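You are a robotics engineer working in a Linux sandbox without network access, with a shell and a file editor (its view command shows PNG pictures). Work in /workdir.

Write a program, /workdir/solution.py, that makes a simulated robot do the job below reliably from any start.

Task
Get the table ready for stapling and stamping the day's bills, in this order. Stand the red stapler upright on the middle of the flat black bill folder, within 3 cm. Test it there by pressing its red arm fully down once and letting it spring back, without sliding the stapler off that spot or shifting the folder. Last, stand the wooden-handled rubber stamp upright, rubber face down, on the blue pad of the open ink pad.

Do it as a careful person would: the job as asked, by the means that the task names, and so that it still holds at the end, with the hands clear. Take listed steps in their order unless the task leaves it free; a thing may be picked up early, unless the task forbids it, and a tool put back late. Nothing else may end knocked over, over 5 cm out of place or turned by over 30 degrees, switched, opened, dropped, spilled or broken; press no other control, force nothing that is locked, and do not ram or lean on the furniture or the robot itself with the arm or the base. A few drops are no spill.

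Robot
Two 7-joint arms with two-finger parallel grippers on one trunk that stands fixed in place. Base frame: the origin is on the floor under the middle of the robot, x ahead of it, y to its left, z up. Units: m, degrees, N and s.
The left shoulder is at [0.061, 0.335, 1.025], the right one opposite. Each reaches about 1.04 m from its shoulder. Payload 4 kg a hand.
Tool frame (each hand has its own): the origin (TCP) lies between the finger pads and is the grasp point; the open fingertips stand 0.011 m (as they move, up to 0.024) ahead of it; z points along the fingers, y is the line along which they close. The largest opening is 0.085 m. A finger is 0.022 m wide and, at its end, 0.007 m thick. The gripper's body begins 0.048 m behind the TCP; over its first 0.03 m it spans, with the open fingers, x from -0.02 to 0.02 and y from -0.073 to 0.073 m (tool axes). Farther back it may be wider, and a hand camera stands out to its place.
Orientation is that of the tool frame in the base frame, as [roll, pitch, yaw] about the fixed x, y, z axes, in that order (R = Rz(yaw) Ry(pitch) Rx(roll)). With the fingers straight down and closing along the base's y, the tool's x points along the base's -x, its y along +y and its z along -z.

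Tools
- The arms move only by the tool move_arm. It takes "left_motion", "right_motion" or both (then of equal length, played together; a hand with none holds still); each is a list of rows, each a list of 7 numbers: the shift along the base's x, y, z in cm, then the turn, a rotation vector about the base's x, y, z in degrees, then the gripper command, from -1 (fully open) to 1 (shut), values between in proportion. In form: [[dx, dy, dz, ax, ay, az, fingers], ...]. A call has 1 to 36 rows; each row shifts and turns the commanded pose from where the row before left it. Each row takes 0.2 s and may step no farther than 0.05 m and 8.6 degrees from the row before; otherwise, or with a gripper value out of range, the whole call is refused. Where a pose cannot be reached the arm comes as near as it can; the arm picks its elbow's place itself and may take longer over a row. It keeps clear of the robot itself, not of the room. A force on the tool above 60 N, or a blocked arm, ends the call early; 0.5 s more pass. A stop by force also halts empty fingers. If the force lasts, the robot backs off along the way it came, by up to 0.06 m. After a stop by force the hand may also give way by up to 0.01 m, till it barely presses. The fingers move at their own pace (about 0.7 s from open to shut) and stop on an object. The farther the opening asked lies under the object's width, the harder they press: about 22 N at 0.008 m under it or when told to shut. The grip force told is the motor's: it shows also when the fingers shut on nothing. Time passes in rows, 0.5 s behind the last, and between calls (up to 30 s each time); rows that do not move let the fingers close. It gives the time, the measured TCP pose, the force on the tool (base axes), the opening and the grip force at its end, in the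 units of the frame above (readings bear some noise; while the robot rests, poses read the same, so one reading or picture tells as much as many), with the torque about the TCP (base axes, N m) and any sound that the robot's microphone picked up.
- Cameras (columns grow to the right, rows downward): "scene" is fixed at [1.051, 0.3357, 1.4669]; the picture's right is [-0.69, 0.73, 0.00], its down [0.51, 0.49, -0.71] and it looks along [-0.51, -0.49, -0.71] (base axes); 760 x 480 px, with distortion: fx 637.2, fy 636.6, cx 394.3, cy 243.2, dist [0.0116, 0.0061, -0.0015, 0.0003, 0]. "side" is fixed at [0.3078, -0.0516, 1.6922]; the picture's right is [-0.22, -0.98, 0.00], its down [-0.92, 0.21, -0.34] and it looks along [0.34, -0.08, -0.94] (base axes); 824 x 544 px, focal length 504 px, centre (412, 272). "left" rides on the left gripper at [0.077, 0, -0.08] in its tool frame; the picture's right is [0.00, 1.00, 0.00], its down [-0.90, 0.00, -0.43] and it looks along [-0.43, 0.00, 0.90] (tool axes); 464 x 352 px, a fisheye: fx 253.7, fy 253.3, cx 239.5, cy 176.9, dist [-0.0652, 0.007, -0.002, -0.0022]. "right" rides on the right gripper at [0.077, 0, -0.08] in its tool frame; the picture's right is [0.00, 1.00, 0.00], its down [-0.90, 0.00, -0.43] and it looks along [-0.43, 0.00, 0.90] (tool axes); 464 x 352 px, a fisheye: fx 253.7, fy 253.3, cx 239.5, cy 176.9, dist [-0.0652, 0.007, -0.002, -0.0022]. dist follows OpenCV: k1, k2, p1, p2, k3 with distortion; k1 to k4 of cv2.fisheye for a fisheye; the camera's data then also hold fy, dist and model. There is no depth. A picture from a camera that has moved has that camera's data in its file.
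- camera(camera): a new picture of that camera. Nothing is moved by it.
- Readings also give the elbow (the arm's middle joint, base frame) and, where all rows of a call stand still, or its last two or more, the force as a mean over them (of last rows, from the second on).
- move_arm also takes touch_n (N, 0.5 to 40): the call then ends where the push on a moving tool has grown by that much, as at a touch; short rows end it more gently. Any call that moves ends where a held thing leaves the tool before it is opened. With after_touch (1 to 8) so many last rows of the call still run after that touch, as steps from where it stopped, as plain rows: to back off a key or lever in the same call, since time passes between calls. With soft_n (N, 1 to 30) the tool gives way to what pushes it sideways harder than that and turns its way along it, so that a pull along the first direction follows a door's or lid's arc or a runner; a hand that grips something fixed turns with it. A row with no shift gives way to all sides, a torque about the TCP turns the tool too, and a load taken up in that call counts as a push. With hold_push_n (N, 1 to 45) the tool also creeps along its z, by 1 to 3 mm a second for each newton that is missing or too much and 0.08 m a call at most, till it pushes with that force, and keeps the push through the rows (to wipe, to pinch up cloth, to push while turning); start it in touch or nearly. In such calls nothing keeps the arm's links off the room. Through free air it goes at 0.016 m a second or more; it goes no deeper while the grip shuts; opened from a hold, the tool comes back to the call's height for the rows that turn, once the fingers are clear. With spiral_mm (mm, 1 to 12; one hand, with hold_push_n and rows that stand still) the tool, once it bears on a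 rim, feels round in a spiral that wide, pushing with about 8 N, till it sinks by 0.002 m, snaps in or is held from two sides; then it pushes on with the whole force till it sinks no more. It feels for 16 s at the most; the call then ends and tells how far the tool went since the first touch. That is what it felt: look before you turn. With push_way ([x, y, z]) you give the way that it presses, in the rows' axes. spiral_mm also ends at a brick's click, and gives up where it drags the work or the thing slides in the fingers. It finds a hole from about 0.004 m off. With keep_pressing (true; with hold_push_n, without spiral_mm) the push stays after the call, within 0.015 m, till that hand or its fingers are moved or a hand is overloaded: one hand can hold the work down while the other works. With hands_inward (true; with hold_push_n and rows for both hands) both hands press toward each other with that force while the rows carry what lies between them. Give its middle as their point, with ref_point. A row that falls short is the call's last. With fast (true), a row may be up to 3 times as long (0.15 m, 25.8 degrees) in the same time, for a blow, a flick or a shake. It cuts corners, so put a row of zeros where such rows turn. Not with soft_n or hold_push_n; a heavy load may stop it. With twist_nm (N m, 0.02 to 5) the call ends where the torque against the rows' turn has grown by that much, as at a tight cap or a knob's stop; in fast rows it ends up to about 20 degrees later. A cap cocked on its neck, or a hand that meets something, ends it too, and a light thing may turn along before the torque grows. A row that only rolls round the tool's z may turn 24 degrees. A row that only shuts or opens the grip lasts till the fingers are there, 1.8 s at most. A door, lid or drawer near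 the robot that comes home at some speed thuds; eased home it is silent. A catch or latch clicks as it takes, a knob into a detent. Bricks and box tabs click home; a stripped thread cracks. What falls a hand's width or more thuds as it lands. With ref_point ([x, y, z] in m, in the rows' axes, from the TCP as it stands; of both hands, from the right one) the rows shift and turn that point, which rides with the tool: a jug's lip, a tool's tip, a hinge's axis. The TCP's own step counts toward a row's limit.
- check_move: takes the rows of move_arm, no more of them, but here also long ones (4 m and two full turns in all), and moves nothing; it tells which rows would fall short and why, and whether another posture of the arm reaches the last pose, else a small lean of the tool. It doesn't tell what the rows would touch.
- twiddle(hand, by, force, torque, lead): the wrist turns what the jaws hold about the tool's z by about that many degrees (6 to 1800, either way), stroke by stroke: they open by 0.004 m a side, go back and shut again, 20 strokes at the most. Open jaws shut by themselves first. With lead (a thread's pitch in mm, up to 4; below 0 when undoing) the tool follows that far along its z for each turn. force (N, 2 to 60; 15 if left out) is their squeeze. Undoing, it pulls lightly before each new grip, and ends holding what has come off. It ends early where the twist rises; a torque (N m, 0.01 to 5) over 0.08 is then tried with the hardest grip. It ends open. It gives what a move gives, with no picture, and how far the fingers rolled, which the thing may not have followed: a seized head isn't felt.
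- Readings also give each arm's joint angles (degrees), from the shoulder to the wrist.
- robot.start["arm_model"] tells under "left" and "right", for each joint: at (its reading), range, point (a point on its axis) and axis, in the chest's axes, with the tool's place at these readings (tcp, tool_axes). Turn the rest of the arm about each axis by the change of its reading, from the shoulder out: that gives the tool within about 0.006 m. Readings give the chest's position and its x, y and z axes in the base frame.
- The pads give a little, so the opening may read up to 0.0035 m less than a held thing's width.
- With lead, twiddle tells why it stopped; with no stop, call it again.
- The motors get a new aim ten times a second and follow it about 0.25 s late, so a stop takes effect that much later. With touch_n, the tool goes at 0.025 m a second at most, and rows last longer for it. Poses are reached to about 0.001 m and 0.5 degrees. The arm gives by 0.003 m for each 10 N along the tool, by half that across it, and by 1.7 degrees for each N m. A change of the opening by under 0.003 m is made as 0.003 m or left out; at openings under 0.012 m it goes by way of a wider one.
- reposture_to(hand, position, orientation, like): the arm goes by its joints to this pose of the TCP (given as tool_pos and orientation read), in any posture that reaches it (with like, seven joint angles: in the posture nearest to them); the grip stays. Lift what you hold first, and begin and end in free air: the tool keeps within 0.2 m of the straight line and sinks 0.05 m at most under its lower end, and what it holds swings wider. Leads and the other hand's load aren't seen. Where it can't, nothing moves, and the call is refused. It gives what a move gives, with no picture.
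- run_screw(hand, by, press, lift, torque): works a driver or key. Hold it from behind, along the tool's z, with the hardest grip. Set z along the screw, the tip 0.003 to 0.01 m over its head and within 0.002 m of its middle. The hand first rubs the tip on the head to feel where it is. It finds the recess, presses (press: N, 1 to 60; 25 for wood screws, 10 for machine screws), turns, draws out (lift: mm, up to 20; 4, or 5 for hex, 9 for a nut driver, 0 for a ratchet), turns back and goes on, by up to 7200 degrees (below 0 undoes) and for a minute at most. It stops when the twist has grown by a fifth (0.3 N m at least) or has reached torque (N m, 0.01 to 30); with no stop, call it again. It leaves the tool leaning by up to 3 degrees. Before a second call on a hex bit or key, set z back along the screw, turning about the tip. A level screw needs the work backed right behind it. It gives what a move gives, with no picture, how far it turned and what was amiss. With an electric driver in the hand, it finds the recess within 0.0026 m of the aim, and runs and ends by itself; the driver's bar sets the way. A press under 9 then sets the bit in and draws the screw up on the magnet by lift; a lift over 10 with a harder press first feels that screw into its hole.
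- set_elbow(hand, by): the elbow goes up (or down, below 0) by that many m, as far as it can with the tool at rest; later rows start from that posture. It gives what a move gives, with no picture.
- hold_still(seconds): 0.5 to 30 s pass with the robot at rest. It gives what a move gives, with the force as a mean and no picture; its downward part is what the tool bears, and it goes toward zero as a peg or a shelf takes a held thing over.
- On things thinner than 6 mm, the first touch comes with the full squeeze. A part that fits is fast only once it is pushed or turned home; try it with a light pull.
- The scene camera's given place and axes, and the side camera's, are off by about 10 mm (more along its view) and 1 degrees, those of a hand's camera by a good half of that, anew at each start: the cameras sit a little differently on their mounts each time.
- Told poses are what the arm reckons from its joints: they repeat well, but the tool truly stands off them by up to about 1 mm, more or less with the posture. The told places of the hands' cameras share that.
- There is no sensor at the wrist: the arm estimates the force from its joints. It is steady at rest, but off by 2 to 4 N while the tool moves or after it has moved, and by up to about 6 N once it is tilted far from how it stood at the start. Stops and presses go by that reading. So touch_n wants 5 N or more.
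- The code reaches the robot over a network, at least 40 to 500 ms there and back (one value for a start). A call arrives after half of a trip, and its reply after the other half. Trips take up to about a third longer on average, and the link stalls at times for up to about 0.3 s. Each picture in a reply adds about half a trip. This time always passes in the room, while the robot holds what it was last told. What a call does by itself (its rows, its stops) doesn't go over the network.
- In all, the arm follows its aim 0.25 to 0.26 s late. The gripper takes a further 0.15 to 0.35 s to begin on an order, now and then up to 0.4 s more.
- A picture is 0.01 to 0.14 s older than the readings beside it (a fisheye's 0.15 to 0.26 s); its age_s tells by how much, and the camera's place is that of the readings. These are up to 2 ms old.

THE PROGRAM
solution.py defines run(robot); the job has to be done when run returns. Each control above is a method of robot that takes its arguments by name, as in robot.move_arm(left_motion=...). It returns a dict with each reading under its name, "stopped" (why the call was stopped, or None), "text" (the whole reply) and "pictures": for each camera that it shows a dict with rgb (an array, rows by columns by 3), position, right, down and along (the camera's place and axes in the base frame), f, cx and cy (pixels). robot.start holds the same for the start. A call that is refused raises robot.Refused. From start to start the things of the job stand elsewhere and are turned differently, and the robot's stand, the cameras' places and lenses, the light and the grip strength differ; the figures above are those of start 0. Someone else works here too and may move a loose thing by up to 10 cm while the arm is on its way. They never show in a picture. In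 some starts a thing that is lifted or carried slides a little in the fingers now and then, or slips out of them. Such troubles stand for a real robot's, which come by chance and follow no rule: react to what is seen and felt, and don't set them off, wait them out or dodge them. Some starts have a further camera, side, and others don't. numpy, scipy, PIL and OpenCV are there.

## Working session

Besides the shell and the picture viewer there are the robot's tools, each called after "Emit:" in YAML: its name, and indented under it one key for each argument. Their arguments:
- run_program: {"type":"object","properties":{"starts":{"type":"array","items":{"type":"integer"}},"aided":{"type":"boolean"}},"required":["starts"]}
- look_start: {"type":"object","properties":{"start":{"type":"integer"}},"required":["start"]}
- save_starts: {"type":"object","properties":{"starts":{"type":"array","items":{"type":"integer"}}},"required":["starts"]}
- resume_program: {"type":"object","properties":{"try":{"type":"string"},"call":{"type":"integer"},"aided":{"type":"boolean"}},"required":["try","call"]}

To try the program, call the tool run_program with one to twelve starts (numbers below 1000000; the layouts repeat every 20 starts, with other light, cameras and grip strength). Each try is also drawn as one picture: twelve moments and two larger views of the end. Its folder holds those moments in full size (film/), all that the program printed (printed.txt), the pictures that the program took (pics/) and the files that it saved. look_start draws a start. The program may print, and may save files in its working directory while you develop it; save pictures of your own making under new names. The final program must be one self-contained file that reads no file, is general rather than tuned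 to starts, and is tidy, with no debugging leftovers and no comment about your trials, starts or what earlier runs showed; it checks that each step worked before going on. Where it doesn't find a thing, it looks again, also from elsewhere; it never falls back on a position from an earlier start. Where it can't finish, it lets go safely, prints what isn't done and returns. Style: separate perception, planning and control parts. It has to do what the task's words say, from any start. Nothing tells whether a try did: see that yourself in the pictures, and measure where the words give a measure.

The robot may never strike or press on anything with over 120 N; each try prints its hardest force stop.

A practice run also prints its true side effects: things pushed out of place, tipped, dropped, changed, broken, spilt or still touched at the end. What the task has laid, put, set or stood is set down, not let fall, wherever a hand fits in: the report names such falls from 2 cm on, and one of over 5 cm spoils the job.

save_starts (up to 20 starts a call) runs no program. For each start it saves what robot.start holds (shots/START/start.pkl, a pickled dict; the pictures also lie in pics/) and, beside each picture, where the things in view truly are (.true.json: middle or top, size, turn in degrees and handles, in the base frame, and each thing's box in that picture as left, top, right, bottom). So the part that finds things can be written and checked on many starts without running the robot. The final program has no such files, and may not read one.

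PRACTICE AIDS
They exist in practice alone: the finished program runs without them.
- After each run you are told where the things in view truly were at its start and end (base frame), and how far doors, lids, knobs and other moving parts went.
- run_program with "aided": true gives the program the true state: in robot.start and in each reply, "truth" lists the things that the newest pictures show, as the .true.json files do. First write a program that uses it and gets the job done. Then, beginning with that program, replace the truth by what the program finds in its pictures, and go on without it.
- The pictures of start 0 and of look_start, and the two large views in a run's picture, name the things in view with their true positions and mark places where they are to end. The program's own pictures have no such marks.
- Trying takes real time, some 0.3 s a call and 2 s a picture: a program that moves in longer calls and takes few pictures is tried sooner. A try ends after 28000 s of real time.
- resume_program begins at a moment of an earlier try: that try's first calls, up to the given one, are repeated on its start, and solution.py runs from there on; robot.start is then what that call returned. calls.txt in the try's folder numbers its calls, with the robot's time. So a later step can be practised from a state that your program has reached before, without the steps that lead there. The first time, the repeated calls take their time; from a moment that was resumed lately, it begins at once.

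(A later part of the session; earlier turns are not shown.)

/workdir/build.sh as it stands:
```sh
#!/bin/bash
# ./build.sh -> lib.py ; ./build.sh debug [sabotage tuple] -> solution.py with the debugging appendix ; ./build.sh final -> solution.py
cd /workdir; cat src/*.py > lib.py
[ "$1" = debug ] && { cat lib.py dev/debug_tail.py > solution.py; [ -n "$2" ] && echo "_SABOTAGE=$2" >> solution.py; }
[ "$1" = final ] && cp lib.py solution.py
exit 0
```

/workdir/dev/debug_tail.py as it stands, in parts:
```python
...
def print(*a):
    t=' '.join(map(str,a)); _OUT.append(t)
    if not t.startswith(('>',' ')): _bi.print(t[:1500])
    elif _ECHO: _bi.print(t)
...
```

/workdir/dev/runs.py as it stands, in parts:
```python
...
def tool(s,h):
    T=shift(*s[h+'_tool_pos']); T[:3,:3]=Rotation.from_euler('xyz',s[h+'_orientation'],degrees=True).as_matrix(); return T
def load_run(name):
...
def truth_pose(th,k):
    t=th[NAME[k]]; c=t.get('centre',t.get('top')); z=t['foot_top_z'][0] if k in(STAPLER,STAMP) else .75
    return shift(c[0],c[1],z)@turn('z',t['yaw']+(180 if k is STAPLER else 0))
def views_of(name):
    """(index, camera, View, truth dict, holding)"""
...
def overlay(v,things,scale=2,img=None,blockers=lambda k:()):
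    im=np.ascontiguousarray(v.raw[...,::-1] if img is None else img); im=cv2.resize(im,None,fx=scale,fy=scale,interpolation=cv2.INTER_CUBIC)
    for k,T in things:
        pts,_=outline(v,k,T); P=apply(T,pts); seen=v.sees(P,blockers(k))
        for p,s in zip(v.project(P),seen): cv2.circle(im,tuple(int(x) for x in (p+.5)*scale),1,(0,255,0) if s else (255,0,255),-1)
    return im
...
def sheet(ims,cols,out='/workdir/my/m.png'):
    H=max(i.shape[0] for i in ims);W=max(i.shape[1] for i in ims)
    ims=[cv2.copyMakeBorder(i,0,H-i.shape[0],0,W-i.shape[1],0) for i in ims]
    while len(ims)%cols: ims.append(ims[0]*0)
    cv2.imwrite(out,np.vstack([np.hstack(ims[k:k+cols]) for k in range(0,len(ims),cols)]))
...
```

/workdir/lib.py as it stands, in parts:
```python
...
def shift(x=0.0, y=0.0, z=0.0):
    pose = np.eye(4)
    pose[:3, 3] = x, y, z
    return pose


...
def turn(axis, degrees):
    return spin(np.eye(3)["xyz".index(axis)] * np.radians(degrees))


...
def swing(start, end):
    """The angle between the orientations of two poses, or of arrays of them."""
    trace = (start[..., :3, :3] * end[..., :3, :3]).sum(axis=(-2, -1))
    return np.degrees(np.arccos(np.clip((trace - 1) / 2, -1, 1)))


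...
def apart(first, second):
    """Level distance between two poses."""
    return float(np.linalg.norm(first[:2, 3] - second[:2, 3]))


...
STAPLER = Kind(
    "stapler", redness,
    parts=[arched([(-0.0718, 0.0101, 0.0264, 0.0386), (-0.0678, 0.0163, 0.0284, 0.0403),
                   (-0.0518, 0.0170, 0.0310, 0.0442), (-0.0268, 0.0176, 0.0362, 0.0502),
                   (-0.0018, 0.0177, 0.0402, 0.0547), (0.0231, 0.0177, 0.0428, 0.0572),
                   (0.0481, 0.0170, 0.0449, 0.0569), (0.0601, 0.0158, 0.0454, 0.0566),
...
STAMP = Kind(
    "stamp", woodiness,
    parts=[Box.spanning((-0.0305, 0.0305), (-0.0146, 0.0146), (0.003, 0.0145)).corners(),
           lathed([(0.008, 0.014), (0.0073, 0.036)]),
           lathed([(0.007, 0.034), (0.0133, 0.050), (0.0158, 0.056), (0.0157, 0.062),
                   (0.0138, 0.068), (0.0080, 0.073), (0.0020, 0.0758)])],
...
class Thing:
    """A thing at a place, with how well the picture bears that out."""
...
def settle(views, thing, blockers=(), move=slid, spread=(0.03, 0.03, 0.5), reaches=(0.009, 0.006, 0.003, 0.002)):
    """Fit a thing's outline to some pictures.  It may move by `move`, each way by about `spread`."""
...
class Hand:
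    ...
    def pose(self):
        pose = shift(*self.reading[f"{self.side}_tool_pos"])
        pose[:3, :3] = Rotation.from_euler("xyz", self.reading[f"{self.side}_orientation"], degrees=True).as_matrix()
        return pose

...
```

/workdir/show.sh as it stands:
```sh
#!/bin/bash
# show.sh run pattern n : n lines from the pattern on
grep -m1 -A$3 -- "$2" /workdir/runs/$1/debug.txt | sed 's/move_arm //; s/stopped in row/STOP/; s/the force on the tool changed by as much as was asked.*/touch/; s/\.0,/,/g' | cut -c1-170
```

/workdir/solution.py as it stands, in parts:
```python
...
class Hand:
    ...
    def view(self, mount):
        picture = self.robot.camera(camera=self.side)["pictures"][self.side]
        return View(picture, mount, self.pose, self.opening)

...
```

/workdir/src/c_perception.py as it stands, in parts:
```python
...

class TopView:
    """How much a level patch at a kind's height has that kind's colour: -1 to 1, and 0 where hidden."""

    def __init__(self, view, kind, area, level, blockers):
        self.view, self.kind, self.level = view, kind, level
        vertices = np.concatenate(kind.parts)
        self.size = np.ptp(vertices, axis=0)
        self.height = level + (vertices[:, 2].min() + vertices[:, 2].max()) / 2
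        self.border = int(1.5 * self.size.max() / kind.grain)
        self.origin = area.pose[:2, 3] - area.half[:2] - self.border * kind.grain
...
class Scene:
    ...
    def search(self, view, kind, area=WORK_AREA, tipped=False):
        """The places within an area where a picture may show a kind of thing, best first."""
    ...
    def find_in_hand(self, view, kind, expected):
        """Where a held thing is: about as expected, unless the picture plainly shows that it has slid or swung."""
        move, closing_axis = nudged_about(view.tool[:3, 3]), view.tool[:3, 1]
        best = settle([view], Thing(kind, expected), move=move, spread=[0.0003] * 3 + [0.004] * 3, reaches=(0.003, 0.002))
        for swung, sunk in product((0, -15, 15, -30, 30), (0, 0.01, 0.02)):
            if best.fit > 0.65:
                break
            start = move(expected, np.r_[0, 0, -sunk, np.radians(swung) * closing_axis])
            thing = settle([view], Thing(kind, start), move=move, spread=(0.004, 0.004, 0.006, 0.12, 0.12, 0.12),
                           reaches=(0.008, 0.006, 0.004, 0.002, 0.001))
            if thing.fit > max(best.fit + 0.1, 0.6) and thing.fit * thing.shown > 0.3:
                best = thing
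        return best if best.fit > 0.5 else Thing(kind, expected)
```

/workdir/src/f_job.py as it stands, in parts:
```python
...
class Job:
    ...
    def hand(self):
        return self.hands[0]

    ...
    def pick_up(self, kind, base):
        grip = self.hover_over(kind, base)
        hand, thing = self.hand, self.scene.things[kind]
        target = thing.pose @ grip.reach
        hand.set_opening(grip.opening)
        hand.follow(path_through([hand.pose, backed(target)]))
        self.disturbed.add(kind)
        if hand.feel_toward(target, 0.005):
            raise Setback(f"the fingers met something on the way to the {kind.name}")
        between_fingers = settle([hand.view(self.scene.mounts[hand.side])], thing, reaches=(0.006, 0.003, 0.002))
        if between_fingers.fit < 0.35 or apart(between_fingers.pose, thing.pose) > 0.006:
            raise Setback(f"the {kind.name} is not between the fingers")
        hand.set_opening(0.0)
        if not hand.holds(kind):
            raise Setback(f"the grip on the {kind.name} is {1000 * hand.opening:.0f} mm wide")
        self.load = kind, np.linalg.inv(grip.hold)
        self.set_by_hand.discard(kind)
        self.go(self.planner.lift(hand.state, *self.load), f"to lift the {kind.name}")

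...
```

Emit:
run_program:
  starts: [2,3,8,14,16,9]
  aided: true

```text
start 2: the program ran to its end; ended at 249 s after 123 calls; force stops 0; side effects: none; picture: runs/019_start2/film.png
truly, at the start (base frame, m): stapler middle [0.626, 0.04, 0.766], turned -90.0 degrees; bill folder middle [0.401, -0.05, 0.756], turned -176.0 degrees; stapler arm middle [0.626, 0.038, 0.791], turned to -0.0 degrees (shut 0.0, open 9.0); rubber stamp middle [0.747, -0.015, 0.789], turned 117.0 degrees; ink pad top [0.746, -0.114, 0.764], turned 180.0 degrees; small potted tree middle [0.591, -0.355, 0.892], turned 180.0 degrees; napkin dispenser middle [0.551, -0.235, 0.817], turned 166.0 degrees; ink pad middle [0.746, -0.15, 0.758], turned 180.0 degrees
truly, at the end (base frame, m): stapler middle [0.402, -0.051, 0.778], turned -86.0 degrees; bill folder middle [0.401, -0.05, 0.756], turned -176.0 degrees; stapler arm middle [0.402, -0.052, 0.803], turned to -0.0 degrees (shut 0.0, open 9.0); rubber stamp middle [0.747, -0.114, 0.803], turned 174.0 degrees; ink pad top [0.746, -0.114, 0.764], turned 180.0 degrees; small potted tree middle [0.591, -0.355, 0.892], turned 180.0 degrees; napkin dispenser middle [0.551, -0.235, 0.817], turned 166.0 degrees
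truly, parts that move: stapler arm turns from 0 (shut) to 9 (open) degrees: -0 at the start, -0 to 9 on the way, -0 at the end
OFFSET -0.03
Setback: the stapler is not between the fingers.
Setback: the stapler is not between the fingers.
The job is done.

start 3: the program ran to its end; ended at 162 s after 91 calls; force stops 0; side effects: none; picture: runs/019_start3/film.png
truly, at the start (base frame, m): stapler middle [0.55, 0.004, 0.766], turned -90.0 degrees; bill folder middle [0.378, -0.112, 0.756], turned 91.0 degrees; stapler arm middle [0.55, 0.002, 0.791], turned to -0.0 degrees (shut 0.0, open 9.0); rubber stamp middle [0.748, -0.083, 0.789], turned -18.0 degrees; ink pad top [0.652, -0.168, 0.764], turned -179.0 degrees; small potted tree middle [0.515, -0.391, 0.892], turned 180.0 degrees; napkin dispenser middle [0.475, -0.271, 0.817], turned 166.0 degrees; ink pad middle [0.653, -0.204, 0.758], turned -179.0 degrees
truly, at the end (base frame, m): stapler middle [0.378, -0.113, 0.778], turned -165.0 degrees; bill folder middle [0.378, -0.113, 0.756], turned 91.0 degrees; stapler arm middle [0.377, -0.114, 0.803], turned to -0.0 degrees (shut 0.0, open 9.0); rubber stamp middle [0.654, -0.167, 0.803], turned 1.0 degrees; ink pad top [0.652, -0.168, 0.764], turned -179.0 degrees; small potted tree middle [0.515, -0.391, 0.892], turned 180.0 degrees; napkin dispenser middle [0.475, -0.271, 0.817], turned 166.0 degrees
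truly, parts that move: stapler arm turns from 0 (shut) to 9 (open) degrees: -0 at the start, -0 to 9 on the way, -0 at the end
OFFSET -0.03
The job is done.

start 8: the program ran to its end; ended at 173 s after 89 calls; force stops 0; side effects: none; picture: runs/019_start8/film.png
truly, at the start (base frame, m): stapler middle [0.624, 0.04, 0.766], turned -90.0 degrees; bill folder middle [0.399, -0.05, 0.756], turned -176.0 degrees; stapler arm middle [0.624, 0.038, 0.791], turned to -0.0 degrees (shut 0.0, open 9.0); rubber stamp middle [0.789, -0.017, 0.789], turned -156.0 degrees; ink pad top [0.691, -0.211, 0.764], turned 2.0 degrees; small potted tree middle [0.589, -0.355, 0.892], turned 180.0 degrees; napkin dispenser middle [0.549, -0.235, 0.817], turned 166.0 degrees; ink pad middle [0.69, -0.175, 0.758], turned 2.0 degrees
truly, at the end (base frame, m): stapler middle [0.398, -0.05, 0.778], turned -86.0 degrees; bill folder middle [0.399, -0.05, 0.756], turned -176.0 degrees; stapler arm middle [0.398, -0.051, 0.803], turned to -0.0 degrees (shut 0.0, open 9.0); rubber stamp middle [0.69, -0.209, 0.803], turned -180.0 degrees; ink pad top [0.691, -0.211, 0.764], turned 2.0 degrees; small potted tree middle [0.589, -0.355, 0.892], turned 180.0 degrees; napkin dispenser middle [0.549, -0.235, 0.817], turned 166.0 degrees
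truly, parts that move: stapler arm turns from 0 (shut) to 9 (open) degrees: -0 at the start, -0 to 9 on the way, -0 at the end
OFFSET -0.03
The job is done.

start 14: the program ran to its end; ended at 226 s after 110 calls; force stops 0; side effects: none; picture: runs/019_start14/film.png
truly, at the start (base frame, m): stapler middle [0.794, 0.09, 0.766], turned -90.0 degrees; bill folder middle [0.569, 0.0, 0.756], turned -176.0 degrees; stapler arm middle [0.794, 0.088, 0.791], turned to -0.0 degrees (shut 0.0, open 9.0); rubber stamp middle [0.863, 0.036, 0.789], turned 179.0 degrees; ink pad top [0.896, -0.088, 0.764], turned 166.0 degrees; small potted tree middle [0.759, -0.305, 0.892], turned 180.0 degrees; napkin dispenser middle [0.719, -0.185, 0.817], turned 166.0 degrees
truly, at the end (base frame, m): stapler middle [0.57, -0.001, 0.778], turned -86.0 degrees; bill folder middle [0.57, 0.001, 0.756], turned -176.0 degrees; stapler arm middle [0.57, -0.002, 0.803], turned to -0.0 degrees (shut 0.0, open 9.0); rubber stamp middle [0.895, -0.089, 0.803], turned 169.0 degrees; ink pad top [0.896, -0.088, 0.764], turned 166.0 degrees
truly, parts that move: stapler arm turns from 0 (shut) to 9 (open) degrees: -0 at the start, -0 to 9 on the way, -0 at the end
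OFFSET -0.03
Setback: the stapler is not between the fingers.
The job is done.

start 16: the program ran to its end; ended at 170 s after 89 calls; force stops 0; side effects: none; picture: runs/019_start16/film.png
truly, at the start (base frame, m): stapler middle [0.689, 0.04, 0.766], turned -90.0 degrees; bill folder middle [0.464, -0.05, 0.756], turned -176.0 degrees; stapler arm middle [0.689, 0.038, 0.791], turned to -0.0 degrees (shut 0.0, open 9.0); rubber stamp middle [0.808, -0.038, 0.789], turned 174.0 degrees; ink pad top [0.809, -0.114, 0.764], turned 180.0 degrees; napkin dispenser middle [0.614, -0.235, 0.817], turned 166.0 degrees; small potted tree middle [0.654, -0.355, 0.892], turned 180.0 degrees; ink pad middle [0.809, -0.15, 0.758], turned 180.0 degrees
truly, at the end (base frame, m): stapler middle [0.466, -0.05, 0.778], turned -87.0 degrees; bill folder middle [0.464, -0.051, 0.756], turned -176.0 degrees; stapler arm middle [0.466, -0.051, 0.803], turned to -0.0 degrees (shut 0.0, open 9.0); rubber stamp middle [0.81, -0.114, 0.803], turned -179.0 degrees; ink pad top [0.809, -0.114, 0.764], turned 180.0 degrees; small potted tree middle [0.654, -0.355, 0.892], turned 180.0 degrees; napkin dispenser middle [0.614, -0.235, 0.817], turned 166.0 degrees
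truly, parts that move: stapler arm turns from 0 (shut) to 9 (open) degrees: -0 at the start, -0 to 9 on the way, -0 at the end
OFFSET -0.03
The job is done.

start 9: the program ran to its end; ended at 168 s after 91 calls; force stops 0; side effects: none; picture: runs/019_start9/film.png
truly, at the start (base frame, m): stapler middle [0.55, -0.063, 0.766], turned -90.0 degrees; bill folder middle [0.306, -0.223, 0.756], turned 173.0 degrees; stapler arm middle [0.55, -0.065, 0.791], turned to -0.0 degrees (shut 0.0, open 9.0); rubber stamp middle [0.549, -0.189, 0.789], turned 71.0 degrees; ink pad top [0.747, -0.187, 0.764], turned 73.0 degrees; small potted tree middle [0.515, -0.458, 0.892], turned 180.0 degrees; napkin dispenser middle [0.475, -0.338, 0.817], turned 166.0 degrees; ink pad middle [0.712, -0.176, 0.758], turned 73.0 degrees
truly, at the end (base frame, m): stapler middle [0.306, -0.224, 0.778], turned -97.0 degrees; bill folder middle [0.306, -0.224, 0.756], turned 173.0 degrees; stapler arm middle [0.306, -0.225, 0.803], turned to -0.0 degrees (shut 0.0, open 9.0); rubber stamp middle [0.747, -0.189, 0.803], turned 71.0 degrees; ink pad top [0.747, -0.187, 0.764], turned 73.0 degrees; small potted tree middle [0.515, -0.458, 0.892], turned 180.0 degrees; napkin dispenser middle [0.475, -0.338, 0.817], turned 166.0 degrees
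truly, parts that move: stapler arm turns from 0 (shut) to 9 (open) degrees: -0 at the start, -0 to 9 on the way, -0 at the end
OFFSET -0.03
The job is done.
```

```bash
cd /workdir && for s in 2 3 8 14 16 9; do echo "=== $s"; grep -E "Setback|in hand.*stapler|PRESS" runs/019_start$s/debug.txt | cut -c1-200; done; ./show.sh 019_start2 "> pick_up" 90 | grep -E "Setback|stapler@|touch_n|camera" | cut -c1-150
```

```text
=== 2
Setback: the stapler is not between the fingers.
Setback: the stapler is not between the fingers.
    in hand 0.0s stapler@(0.625,0.039,0.810) h90 tilt0 fit0.96 sh0.47 m0.00 ERR(-1,-0,1)/0 ttilt0 moved[-0.2, 0.3, 0.9] turned[0.4, -0.0, -0.2]
    in hand 0.0s stapler@(0.400,-0.050,0.811) h94 tilt0 fit0.98 sh0.48 m0.00 ERR(-1,-0,2)/0 ttilt0 moved[0.2, 0.2, 0.4] turned[0.2, 0.0, 0.0]
    PRESS share 0.86
=== 3
    in hand 0.0s stapler@(0.551,0.006,0.811) h90 tilt0 fit0.67 sh0.24 m0.00 ERR(-0,3,-0)/0 ttilt0 moved[-0.0, 0.6, 0.4] turned[-0.1, -0.0, -0.0]
    in hand 0.0s stapler@(0.379,-0.113,0.810) h16 tilt0 fit0.69 sh0.25 m0.00 ERR(3,0,0)/-0 ttilt1 moved[-0.1, -0.1, 0.2] turned[-0.0, 0.1, 0.0]
    PRESS share 0.87
=== 8
    in hand 0.0s stapler@(0.623,0.040,0.811) h90 tilt0 fit0.97 sh0.49 m0.00 ERR(-0,0,1)/0 ttilt0 moved[-0.4, -0.0, 1.3] turned[0.3, -0.0, 0.2]
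    in hand 0.0s stapler@(0.398,-0.051,0.808) h94 tilt1 fit0.89 sh0.49 m0.00 ERR(0,-0,3)/0 ttilt3 moved[0.3, -0.6, -1.4] turned[-1.0, -0.0, -0.1]
    PRESS share 0.91
=== 14
Setback: the stapler is not between the fingers.
    in hand 0.0s stapler@(0.808,0.116,0.809) h90 tilt10 fit0.81 sh0.26 m0.00 ERR(4,-2,1)/-1 ttilt2 moved[-0.3, 0.6, 0.1] turned[0.0, 0.0, -0.1]
    in hand 0.0s stapler@(0.570,-0.001,0.811) h94 tilt0 fit0.74 sh0.27 m0.00 ERR(1,-0,2)/-0 ttilt4 moved[0.2, -0.2, 0.2] turned[-0.1, 0.0, 0.0]
    PRESS share 0.88
=== 16
    in hand 0.0s stapler@(0.688,0.038,0.810) h90 tilt1 fit0.89 sh0.54 m0.00 ERR(-1,-1,-1)/0 ttilt0 moved[-0.3, 0.1, 1.3] turned[0.2, -0.0, 0.1]
    in hand 0.0s stapler@(0.463,-0.048,0.811) h94 tilt0 fit0.91 sh0.53 m0.00 ERR(-1,-1,-0)/-0 ttilt1 moved[-0.0, -0.1, -0.2] turned[-0.1, -0.0, 0.0]
    PRESS share 0.88
=== 9
    in hand 0.0s stapler@(0.551,-0.064,0.809) h90 tilt0 fit0.97 sh0.51 m0.00 ERR(1,-1,1)/0 ttilt0 moved[0.2, 0.2, -0.1] turned[0.3, 0.0, 0.2]
    in hand 0.0s stapler@(0.306,-0.226,0.811) h83 tilt0 fit0.97 sh0.49 m0.00 ERR(0,-2,2)/0 ttilt0 moved[0.3, -0.2, -0.0] turned[-0.1, 0.0, 0.1]
    PRESS share 0.87
  #13 camera left
  #15 camera left
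      stapler@(0.621,0.039,0.750) h90 tilt0 fit0.93 sh1.00 m0.00 ERR(-5,-1,0)/-0 ttilt0
  #17 camera left
      stapler@(0.625,0.039,0.750) h90 tilt0 fit0.92 sh1.00 m0.00 ERR(-1,-1,0)/-0 ttilt0
  #19 camera left
      stapler@(0.625,0.039,0.750) h90 tilt0 fit0.89 sh1.00 m0.00 ERR(-1,-1,0)/-0 ttilt0
  #22 t52.8 left n21 {'touch_n': 6.0} pos[0.6258, 0.0059, 0.7859] rpy[180, 0, 90.0] F[0.6, 0.1, -0.1] w0.0484 g0  
  #23 camera left
Setback: the stapler is not between the fingers.
  #27 camera left
      stapler@(0.625,0.039,0.750) h90 tilt0 fit0.91 sh1.00 m0.00 ERR(-1,-1,0)/-0 ttilt0
  #29 camera left
      stapler@(0.625,0.038,0.750) h90 tilt0 fit0.95 sh1.00 m0.00 ERR(-1,-2,0)/-0 ttilt0
  #31 camera left
  #33 camera left
      stapler@(0.625,0.039,0.750) h90 tilt0 fit0.94 sh1.00 m0.00 ERR(-1,-1,0)/-0 ttilt0
  #35 camera left
      stapler@(0.625,0.039,0.750) h90 tilt0 fit0.90 sh1.00 m0.00 ERR(-1,-1,0)/-0 ttilt0
  #38 t83.6 left n21 {'touch_n': 6.0} pos[0.6252, 0.0061, 0.786] rpy[180, -0, 90.0] F[-1.3, -0.1, -0.5] w0.0484 g0  
  #39 camera left
Setback: the stapler is not between the fingers.
  #43 camera left
      stapler@(0.625,0.039,0.750) h90 tilt0 fit0.91 sh1.00 m0.00 ERR(-1,-1,0)/-0 ttilt0
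  #45 camera left
```

```bash
cd /workdir && ls runs/019_start2/pics | head -30; cat dev/runs.py | head -40
```

```text
000_left.json
000_left.png
000_right.json
000_right.png
000_scene.json
000_scene.png
000_side.json
000_side.png
003_left.json
003_left.png
004_right.json
004_right.png
007_scene.json
007_scene.png
008_side.json
008_side.png
010_left.json
010_left.png
013_left.json
013_left.png
016_left.json
016_left.png
018_left.json
018_left.png
021_left.json
021_left.png
023_left.json
023_left.png
029_left.json
029_left.png
import sys,glob,pickle,os,re; sys.path[:0]=['/workdir','/workdir/dev']
from lib import *
cv2.setNumThreads(1)
NAME={STAPLER:'stapler',FOLDER:'bill folder',STAMP:'rubber stamp',PAD:'ink pad_top',TREE:'small potted tree',DISPENSER:'napkin dispenser'}
def tool(s,h):
    T=shift(*s[h+'_tool_pos']); T[:3,:3]=Rotation.from_euler('xyz',s[h+'_orientation'],degrees=True).as_matrix(); return T
def load_run(name):
    d=f'/workdir/runs/{name}'; L=pickle.load(open(d+'/log.pkl','rb'))
    files=sorted(f for f in glob.glob(d+'/pics/*.png') if not os.path.basename(f).startswith('000_')); k=0
    for m,kw,r in L:
        for c,p in r['pictures'].items():
            if m=='start': f=f'{d}/pics/000_{c}.png'
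            else: f=files[k]; k+=1; assert f.endswith(c+'.png'),(f,c)
            p['rgb']=cv2.imread(f)[...,::-1].copy(); p['file']=f
    return L
def truth_pose(th,k):
    t=th[NAME[k]]; c=t.get('centre',t.get('top')); z=t['foot_top_z'][0] if k in(STAPLER,STAMP) else .75
    return shift(c[0],c[1],z)@turn('z',t['yaw']+(180 if k is STAPLER else 0))
def views_of(name):
    """(index, camera, View, truth dict, holding)"""
    L=load_run(name); th={}; last=L[0][2]; txt=open(f'/workdir/runs/{name}/debug.txt').read(); mounts={}
    for cam,mt in re.findall(r'camera (left|right)\n(?:    in hand.*\n)?    update \S+ mount(\[.*\])',txt):
        m=np.array(eval(mt)); mounts[cam]=np.r_[m[:3]/1e3,np.radians(m[3:])]
    for i,(m,kw,r) in enumerate(L):
        for x in r.get('truth') or []: th[x['name']+('_top' if 'top' in x else '')]=x
        if 'left_tool_pos' in r: last=r
        for c,p in r['pictures'].items():
            hand=c in('left','right')
            v=View(p,mounts.get(c),tool(last,c) if hand else None,last[c+'_width'] if hand else .085); v.raw=p['rgb']
            yield i,c,v,dict(th),hand and last[c+'_grasp_force']>5
def overlay(v,things,scale=2,img=None,blockers=lambda k:()):
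    im=np.ascontiguousarray(v.raw[...,::-1] if img is None else img); im=cv2.resize(im,None,fx=scale,fy=scale,interpolation=cv2.INTER_CUBIC)
    for k,T in things:
        pts,_=outline(v,k,T); P=apply(T,pts); seen=v.sees(P,blockers(k))
        for p,s in zip(v.project(P),seen): cv2.circle(im,tuple(int(x) for x in (p+.5)*scale),1,(0,255,0) if s else (255,0,255),-1)
    return im
def grey(c): return cv2.cvtColor(np.uint8(np.clip(c*127+64,0,255)),cv2.COLOR_GRAY2BGR)
def sheet(ims,cols,out='/workdir/my/m.png'):
    H=max(i.shape[0] for i in ims);W=max(i.shape[1] for i in ims)
    ims=[cv2.copyMakeBorder(i,0,H-i.shape[0],0,W-i.shape[1],0) for i in ims]
```

```bash
cd /workdir && export OMP_NUM_THREADS=1 OPENBLAS_NUM_THREADS=1 && cat > my/t20.py <<'E'
import sys; sys.path.insert(0,'dev')
from runs import *
ims=[]
for name in ['019_start2','019_start8']:
    L=load_run(name)
    for i,c,v,th,hold in views_of(name):
        if i and c=='left' and 'touch_n' in L[i-1][1] and v.tool[2,3]<.80 and not hold:
            T=truth_pose(th,STAPLER); T=shift(-.001,-.001,0)@T
            t=settle([v],Thing(STAPLER,T),reaches=(0.006,0.003,0.002))
            print(name,i,round(t.fit,2),round(t.shown,2),np.round((t.pose[:3,3]-T[:3,3])*1e3,1),round(swing(t.pose,T),1))
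            ims.append(overlay(v,[(STAPLER,t.pose)],1.5))
sheet(ims[:4],2)
E
python3 my/t20.py
```

```text
019_start2 23 0.54 0.51 [  0.3 -11.7   0. ] 0.2
019_start2 39 0.47 0.44 [  0.5 -16.5   0. ] 0.2
019_start2 55 0.74 0.64 [ 0.5 -3.   0. ] 0.0
019_start8 24 0.7 0.65 [-0.4 -1.6  0. ] 0.5
```

View /workdir/my/m.png

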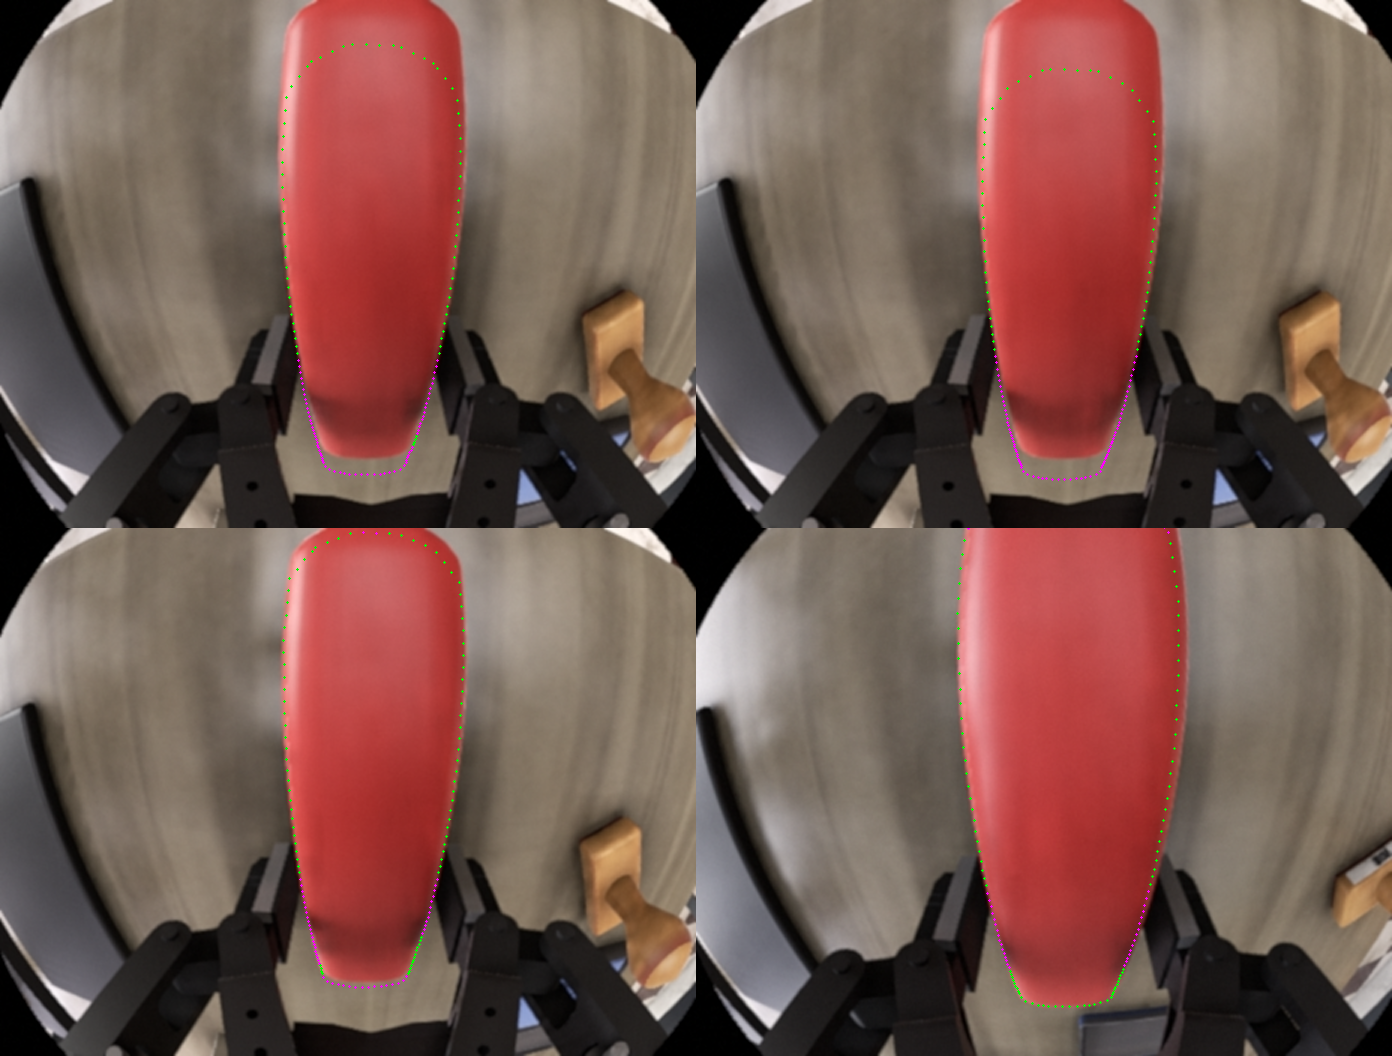

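```bash
cd /workdir && export OMP_NUM_THREADS=1 OPENBLAS_NUM_THREADS=1 && cat > my/t21.py <<'E'
import sys; sys.path.insert(0,'dev')
from runs import *
names=sorted(os.path.basename(d) for d in glob.glob('runs/01[45689]_*'))
for name in names[int(sys.argv[1])::2]:
    L=load_run(name); lines=open(f'runs/{name}/debug.txt').read().split('\n')
    est={};at={};kind=None
    for ln in lines:
        m=re.match(r"> pick_up \['(\w+)'",ln)
        if m: kind=m[1]
        m=re.match(r"\s+(stapler|stamp)@\((\S+),(\S+),(\S+)\) h(\S+) tilt(\d+)",ln)
        if m: est[m[1]]=(shift(*map(float,m.group(2,3,4)))@turn('z',float(m[5])),int(m[6]))
        m=re.match(r"\s+#(\d+) camera",ln)
        if m and kind: at[int(m[1])]=(kind,est.get(kind))
    for i,c,v,th,hold in views_of(name):
        if i and c in('left','right') and 'touch_n' in L[i-1][1] and not hold and i in at and at[i][1][1]<3:
            k=STAPLER if at[i][0]=='stapler' else STAMP; T=at[i][1][0]; tt=truth_pose(th,k)
            a=settle([v],Thing(k,T),reaches=(0.006,0.003,0.002)); b=settle([v],Thing(k,T),spread=(.0003,.0003,.004),reaches=(0.003,0.002))
            print(name,i,k.name,'true off %.0f'%(apart(tt,T)*1e3),'| loose fit %.2f sh %.2f off %.1f'%(a.fit,a.shown,apart(a.pose,T)*1e3),'| tight fit %.2f off %.1f'%(b.fit,apart(b.pose,T)*1e3))
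E
(python3 my/t21.py 0 > /tmp/a0 2>&1 & python3 my/t21.py 1 > /tmp/a1 2>&1; wait); cat /tmp/a0 /tmp/a1 | sort -k3,3 -k6,6n | awk '{print}' | cut -c1-110
```

```text
014_start65 89 stamp true off 0 | loose fit 0.61 sh 1.00 off 3.2 | tight fit 0.41 off 0.6
015_start4 70 stamp true off 0 | loose fit 0.77 sh 1.00 off 0.9 | tight fit 0.77 off 0.6
015_start79 88 stamp true off 0 | loose fit 0.76 sh 1.00 off 1.1 | tight fit 0.72 off 0.4
014_start60 77 stamp true off 1 | loose fit 0.70 sh 0.98 off 1.1 | tight fit 0.62 off 0.5
014_start62 68 stamp true off 1 | loose fit 0.75 sh 1.00 off 1.0 | tight fit 0.73 off 0.5
014_start64 70 stamp true off 1 | loose fit 0.79 sh 1.00 off 0.3 | tight fit 0.79 off 0.2
014_start67 74 stamp true off 1 | loose fit 0.63 sh 1.00 off 2.3 | tight fit 0.61 off 0.4
014_start68 89 stamp true off 1 | loose fit 0.84 sh 0.92 off 0.9 | tight fit 0.82 off 0.8
014_start70 72 stamp true off 1 | loose fit 0.86 sh 1.00 off 0.9 | tight fit 0.84 off 0.5
015_start20 118 stamp true off 1 | loose fit 0.76 sh 0.98 off 0.6 | tight fit 0.75 off 0.5
015_start20 95 stamp true off 1 | loose fit 0.75 sh 0.98 off 1.1 | tight fit 0.71 off 0.4
015_start37 70 stamp true off 1 | loose fit 0.84 sh 1.00 off 1.1 | tight fit 0.82 off 0.9
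015_start75 68 stamp true off 1 | loose fit 0.60 sh 1.00 off 2.0 | tight fit 0.53 off 0.5
016_start12 72 stamp true off 1 | loose fit 0.74 sh 1.00 off 1.1 | tight fit 0.66 off 0.4
016_start15 70 stamp true off 1 | loose fit 0.75 sh 0.98 off 1.5 | tight fit 0.49 off 0.5
016_start20 74 stamp true off 1 | loose fit 0.79 sh 1.00 off 1.4 | tight fit 0.73 off 0.6
016_start34 72 stamp true off 1 | loose fit 0.84 sh 0.77 off 0.7 | tight fit 0.80 off 0.5
016_start5 87 stamp true off 1 | loose fit 0.78 sh 1.00 off 2.1 | tight fit 0.69 off 0.8
016_start54 71 stamp true off 1 | loose fit 0.83 sh 0.84 off 1.3 | tight fit 0.75 off 0.7
016_start74 95 stamp true off 1 | loose fit 0.70 sh 1.00 off 0.6 | tight fit 0.72 off 0.5
016_start78 71 stamp true off 1 | loose fit 0.66 sh 1.00 off 3.0 | tight fit 0.62 off 0.6
018_start74 78 stamp true off 1 | loose fit 0.74 sh 0.74 off 1.3 | tight fit 0.65 off 0.4
019_start16 70 stamp true off 1 | loose fit 0.80 sh 1.00 off 0.8 | tight fit 0.78 off 0.4
019_start2 101 stamp true off 1 | loose fit 0.72 sh 1.00 off 1.2 | tight fit 0.64 off 0.6
019_start3 72 stamp true off 1 | loose fit 0.84 sh 1.00 off 0.4 | tight fit 0.84 off 0.2
019_start8 70 stamp true off 1 | loose fit 0.75 sh 1.00 off 1.8 | tight fit 0.70 off 0.5
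019_start9 72 stamp true off 1 | loose fit 0.78 sh 1.00 off 2.9 | tight fit 0.68 off 0.6
014_start61 92 stamp true off 2 | loose fit 0.73 sh 1.00 off 1.6 | tight fit 0.69 off 1.2
014_start69 72 stamp true off 2 | loose fit 0.88 sh 1.00 off 0.9 | tight fit 0.85 off 0.1
014_start71 72 stamp true off 2 | loose fit 0.84 sh 1.00 off 1.2 | tight fit 0.79 off 0.3
015_start13 69 stamp true off 2 | loose fit 0.77 sh 0.95 off 2.0 | tight fit 0.70 off 1.2
015_start72 92 stamp true off 2 | loose fit 0.69 sh 1.00 off 1.5 | tight fit 0.57 off 0.5
015_start76 89 stamp true off 2 | loose fit 0.65 sh 1.00 off 0.8 | tight fit 0.62 off 0.7
015_start77 88 stamp true off 2 | loose fit 0.73 sh 1.00 off 1.9 | tight fit 0.60 off 1.0
015_start78 110 stamp true off 2 | loose fit 0.83 sh 0.98 off 0.8 | tight fit 0.82 off 0.5
016_start13 93 stamp true off 2 | loose fit 0.77 sh 0.92 off 1.5 | tight fit 0.73 off 1.1
016_start35 71 stamp true off 2 | loose fit 0.63 sh 1.00 off 6.2 | tight fit 0.51 off 0.3
016_start4 70 stamp true off 2 | loose fit 0.88 sh 1.00 off 2.4 | tight fit 0.76 off 1.1
019_start14 91 stamp true off 2 | loose fit 0.75 sh 0.78 off 0.9 | tight fit 0.76 off 0.5
014_start63 90 stamp true off 3 | loose fit 0.62 sh 1.00 off 3.4 | tight fit 0.34 off 0.5
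014_start66 89 stamp true off 3 | loose fit 0.83 sh 1.00 off 0.8 | tight fit 0.79 off 0.6
015_start73 71 stamp true off 3 | loose fit 0.82 sh 1.00 off 2.3 | tight fit 0.70 off 1.4
016_start6 72 stamp true off 3 | loose fit 0.76 sh 1.00 off 1.1 | tight fit 0.73 off 0.7
015_start13 23 stapler true off 0 | loose fit 0.72 sh 0.59 off 1.5 | tight fit 0.65 off 0.8
015_start73 24 stapler true off 0 | loose fit 0.67 sh 0.78 off 1.6 | tight fit 0.60 off 0.7
015_start75 23 stapler true off 0 | loose fit 0.63 sh 0.88 off 0.8 | tight fit 0.62 off 0.4
015_start78 24 stapler true off 0 | loose fit 0.75 sh 0.70 off 0.7 | tight fit 0.74 off 0.2
015_start78 63 stapler true off 0 | loose fit 0.76 sh 0.66 off 1.1 | tight fit 0.69 off 0.5
015_start79 41 stapler true off 0 | loose fit 0.71 sh 0.71 off 1.2 | tight fit 0.65 off 0.3
016_start15 23 stapler true off 0 | loose fit 0.65 sh 0.69 off 0.4 | tight fit 0.64 off 0.3
016_start4 23 stapler true off 0 | loose fit 0.77 sh 0.91 off 0.6 | tight fit 0.77 off 0.5
016_start74 47 stapler true off 0 | loose fit 0.69 sh 0.68 off 0.7 | tight fit 0.69 off 0.4
016_start78 24 stapler true off 0 | loose fit 0.65 sh 0.67 off 0.8 | tight fit 0.64 off 0.2
014_start60 23 stapler true off 1 | loose fit 0.86 sh 0.61 off 0.1 | tight fit 0.85 off 0.0
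014_start61 42 stapler true off 1 | loose fit 0.69 sh 0.77 off 1.4 | tight fit 0.65 off 1.1
014_start62 23 stapler true off 1 | loose fit 0.72 sh 0.82 off 1.0 | tight fit 0.70 off 0.6
014_start63 42 stapler true off 1 | loose fit 0.76 sh 0.70 off 1.0 | tight fit 0.75 off 0.5
014_start64 24 stapler true off 1 | loose fit 0.60 sh 1.00 off 0.6 | tight fit 0.60 off 0.6
014_start65 42 stapler true off 1 | loose fit 0.59 sh 0.64 off 1.6 | tight fit 0.55 off 0.7
014_start66 41 stapler true off 1 | loose fit 0.94 sh 0.62 off 0.7 | tight fit 0.93 off 0.6
014_start67 24 stapler true off 1 | loose fit 0.57 sh 1.00 off 1.0 | tight fit 0.56 off 0.7
014_start68 42 stapler true off 1 | loose fit 0.79 sh 0.68 off 2.0 | tight fit 0.72 off 1.1
014_start69 24 stapler true off 1 | loose fit 0.75 sh 0.68 off 0.7 | tight fit 0.75 off 0.2
014_start70 24 stapler true off 1 | loose fit 0.73 sh 1.00 off 0.3 | tight fit 0.73 off 0.3
014_start71 23 stapler true off 1 | loose fit 0.86 sh 1.00 off 0.7 | tight fit 0.86 off 0.6
015_start20 44 stapler true off 1 | loose fit 0.87 sh 0.64 off 0.3 | tight fit 0.85 off 0.0
015_start37 23 stapler true off 1 | loose fit 0.79 sh 1.00 off 0.9 | tight fit 0.79 off 0.8
015_start4 23 stapler true off 1 | loose fit 0.75 sh 0.74 off 0.2 | tight fit 0.75 off 0.2
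015_start72 41 stapler true off 1 | loose fit 0.86 sh 0.79 off 0.4 | tight fit 0.85 off 0.3
015_start76 41 stapler true off 1 | loose fit 0.73 sh 0.65 off 0.8 | tight fit 0.70 off 0.2
015_start77 42 stapler true off 1 | loose fit 0.64 sh 0.77 off 0.4 | tight fit 0.64 off 0.3
016_start12 23 stapler true off 1 | loose fit 0.85 sh 0.81 off 0.8 | tight fit 0.84 off 0.7
016_start13 24 stapler true off 1 | loose fit 0.70 sh 0.59 off 0.4 | tight fit 0.70 off 0.3
016_start13 47 stapler true off 1 | loose fit 0.73 sh 0.59 off 0.7 | tight fit 0.71 off 0.1
016_start20 23 stapler true off 1 | loose fit 0.88 sh 0.64 off 0.7 | tight fit 0.86 off 0.4
016_start34 23 stapler true off 1 | loose fit 0.70 sh 0.60 off 0.8 | tight fit 0.67 off 0.5
016_start35 23 stapler true off 1 | loose fit 0.65 sh 0.71 off 1.0 | tight fit 0.64 off 0.5
016_start5 41 stapler true off 1 | loose fit 0.72 sh 0.60 off 1.5 | tight fit 0.66 off 1.0
016_start54 23 stapler true off 1 | loose fit 0.76 sh 0.59 off 0.7 | tight fit 0.77 off 0.6
016_start74 23 stapler true off 1 | loose fit 0.81 sh 0.59 off 1.2 | tight fit 0.79 off 0.4
018_start74 29 stapler true off 1 | loose fit 0.80 sh 0.54 off 0.8 | tight fit 0.79 off 0.5
019_start14 42 stapler true off 1 | loose fit 0.78 sh 0.29 off 1.2 | tight fit 0.73 off 0.8
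019_start2 23 stapler true off 1 | loose fit 0.54 sh 0.51 off 11.7 | tight fit 0.77 off 0.3
019_start2 39 stapler true off 1 | loose fit 0.47 sh 0.44 off 16.5 | tight fit 0.67 off 0.4
019_start2 55 stapler true off 1 | loose fit 0.74 sh 0.64 off 3.0 | tight fit 0.84 off 0.4
019_start8 24 stapler true off 1 | loose fit 0.70 sh 0.65 off 2.6 | tight fit 0.61 off 0.6
019_start9 24 stapler true off 1 | loose fit 0.72 sh 0.71 off 3.6 | tight fit 0.58 off 0.4
015_start20 23 stapler true off 2 | loose fit 0.88 sh 0.64 off 0.5 | tight fit 0.87 off 0.3
016_start6 23 stapler true off 2 | loose fit 0.76 sh 0.65 off 0.7 | tight fit 0.75 off 0.5
019_start16 23 stapler true off 2 | loose fit 0.81 sh 0.73 off 0.9 | tight fit 0.81 off 0.5
019_start3 23 stapler true off 2 | loose fit 0.65 sh 0.27 off 1.1 | tight fit 0.61 off 0.4
014_start65 23 stapler true off 30 | loose fit 0.09 sh 0.50 off 9.3 | tight fit 0.01 off 0.0
015_start78 45 stapler true off 30 | loose fit 0.01 sh 0.69 off 0.0 | tight fit 0.01 off 0.0
019_start14 24 stapler true off 30 | loose fit 0.11 sh 0.31 off 0.0 | tight fit 0.11 off 0.0
014_start61 23 stapler true off 31 | loose fit 0.02 sh 0.60 off 0.0 | tight fit 0.02 off 0.0
014_start68 24 stapler true off 31 | loose fit 0.52 sh 0.58 off 19.4 | tight fit 0.30 off 0.2
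015_start74 23 stapler true off 45 | loose fit 0.45 sh 0.64 off 6.2 | tight fit 0.29 off 0.6
015_start76 23 stapler true off 45 | loose fit 0.67 sh 0.96 off 47.2 | tight fit 0.07 off 0.1
014_start63 24 stapler true off 64 | loose fit 0.00 sh 0.83 off 0.0 | tight fit 0.00 off 0.0
015_start72 23 stapler true off 67 | loose fit 0.00 sh 0.79 off 0.0 | tight fit 0.00 off 0.0
016_start5 23 stapler true off 77 | loose fit 0.00 sh 0.60 off 0.0 | tight fit 0.00 off 0.0
014_start66 23 stapler true off 92 | loose fit 0.01 sh 0.61 off 0.0 | tight fit 0.01 off 0.0
```

```bash
cd /workdir && python3 - <<'E'
p='src/f_job.py'; s=open(p).read()
old="""        between_fingers = settle([hand.view(self.scene.mounts[hand.side])], thing, reaches=(0.006, 0.003, 0.002))
        if between_fingers.fit < 0.35 or apart(between_fingers.pose, thing.pose) > 0.006:
"""
new="""        if not is_in_place(hand.view(self.scene.mounts[hand.side]), thing):
"""
assert s.count(old)==1
open(p,'w').write(s.replace(old,new))
p='src/c_perception.py'; s=open(p).read()
old="""class TopView:
"""
new='''def barely_settle(view, thing, move=slid, spread=(0.0003, 0.0003, 0.004)):
    """Fit a thing that is taken to be where it is expected."""
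    return settle([view], thing, move=move, spread=spread, reaches=(0.003, 0.002))


def is_in_place(view, thing):
    """Whether a close picture shows a thing within a few millimetres of where it was last seen."""
    loose = settle([view], thing, reaches=(0.006, 0.003, 0.002))
    return barely_settle(view, thing).fit > 0.45 or (loose.fit > 0.35 and apart(loose.pose, thing.pose) < 0.005)


class TopView:
'''
assert s.count(old)==1
s=s.replace(old,new)
old="""        best = settle([view], Thing(kind, expected), move=move, spread=[0.0003] * 3 + [0.004] * 3, reaches=(0.003, 0.002))
"""
new="""        best = barely_settle(view, Thing(kind, expected), move, [0.0003] * 3 + [0.004] * 3)
"""
assert s.count(old)==1
open(p,'w').write(s.replace(old,new))
E
./build.sh final; awk 'length>120 {print FILENAME": "FNR": "length}' solution.py; python3 -m pyflakes solution.py 2>&1 | head; python3 - <<'E'
import re,ast
s=open('/workdir/solution.py').read(); t=ast.parse(s)
names=set()
for n in ast.walk(t):
    if isinstance(n,(ast.FunctionDef,ast.ClassDef)): names.add(n.name)
for n in t.body:
    if isinstance(n,ast.Assign): names|={x.id for x in n.targets if isinstance(x,ast.Name)}
print('used once:',[n for n in names if len(re.findall(r'\b'+n+r'\b',s))<2])
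print([l for l in s.split('\n') if re.search(r'truth|open\(|pickle|start \d|trial|debug|TODO',l)])
E
```

```text
solution.py: 189: 121
solution.py: 367: 121
solution.py: 472: 122
solution.py: 478: 124
solution.py: 685: 123
solution.py: 706: 124
solution.py: 906: 121
solution.py: 907: 122
solution.py: 909: 121
solution.py: 1053: 124
solution.py: 1061: 122
solution.py: 1084: 122
solution.py: 1088: 129
solution.py: 1094: 125
solution.py: 1096: 126
solution.py: 1175: 124
solution.py: 1188: 123
solution.py: 1211: 121
solution.py: 1345: 121
solution.py: 1490: 123
python3.13: No module named pyflakes
used once: ['KINDS']
[]
```

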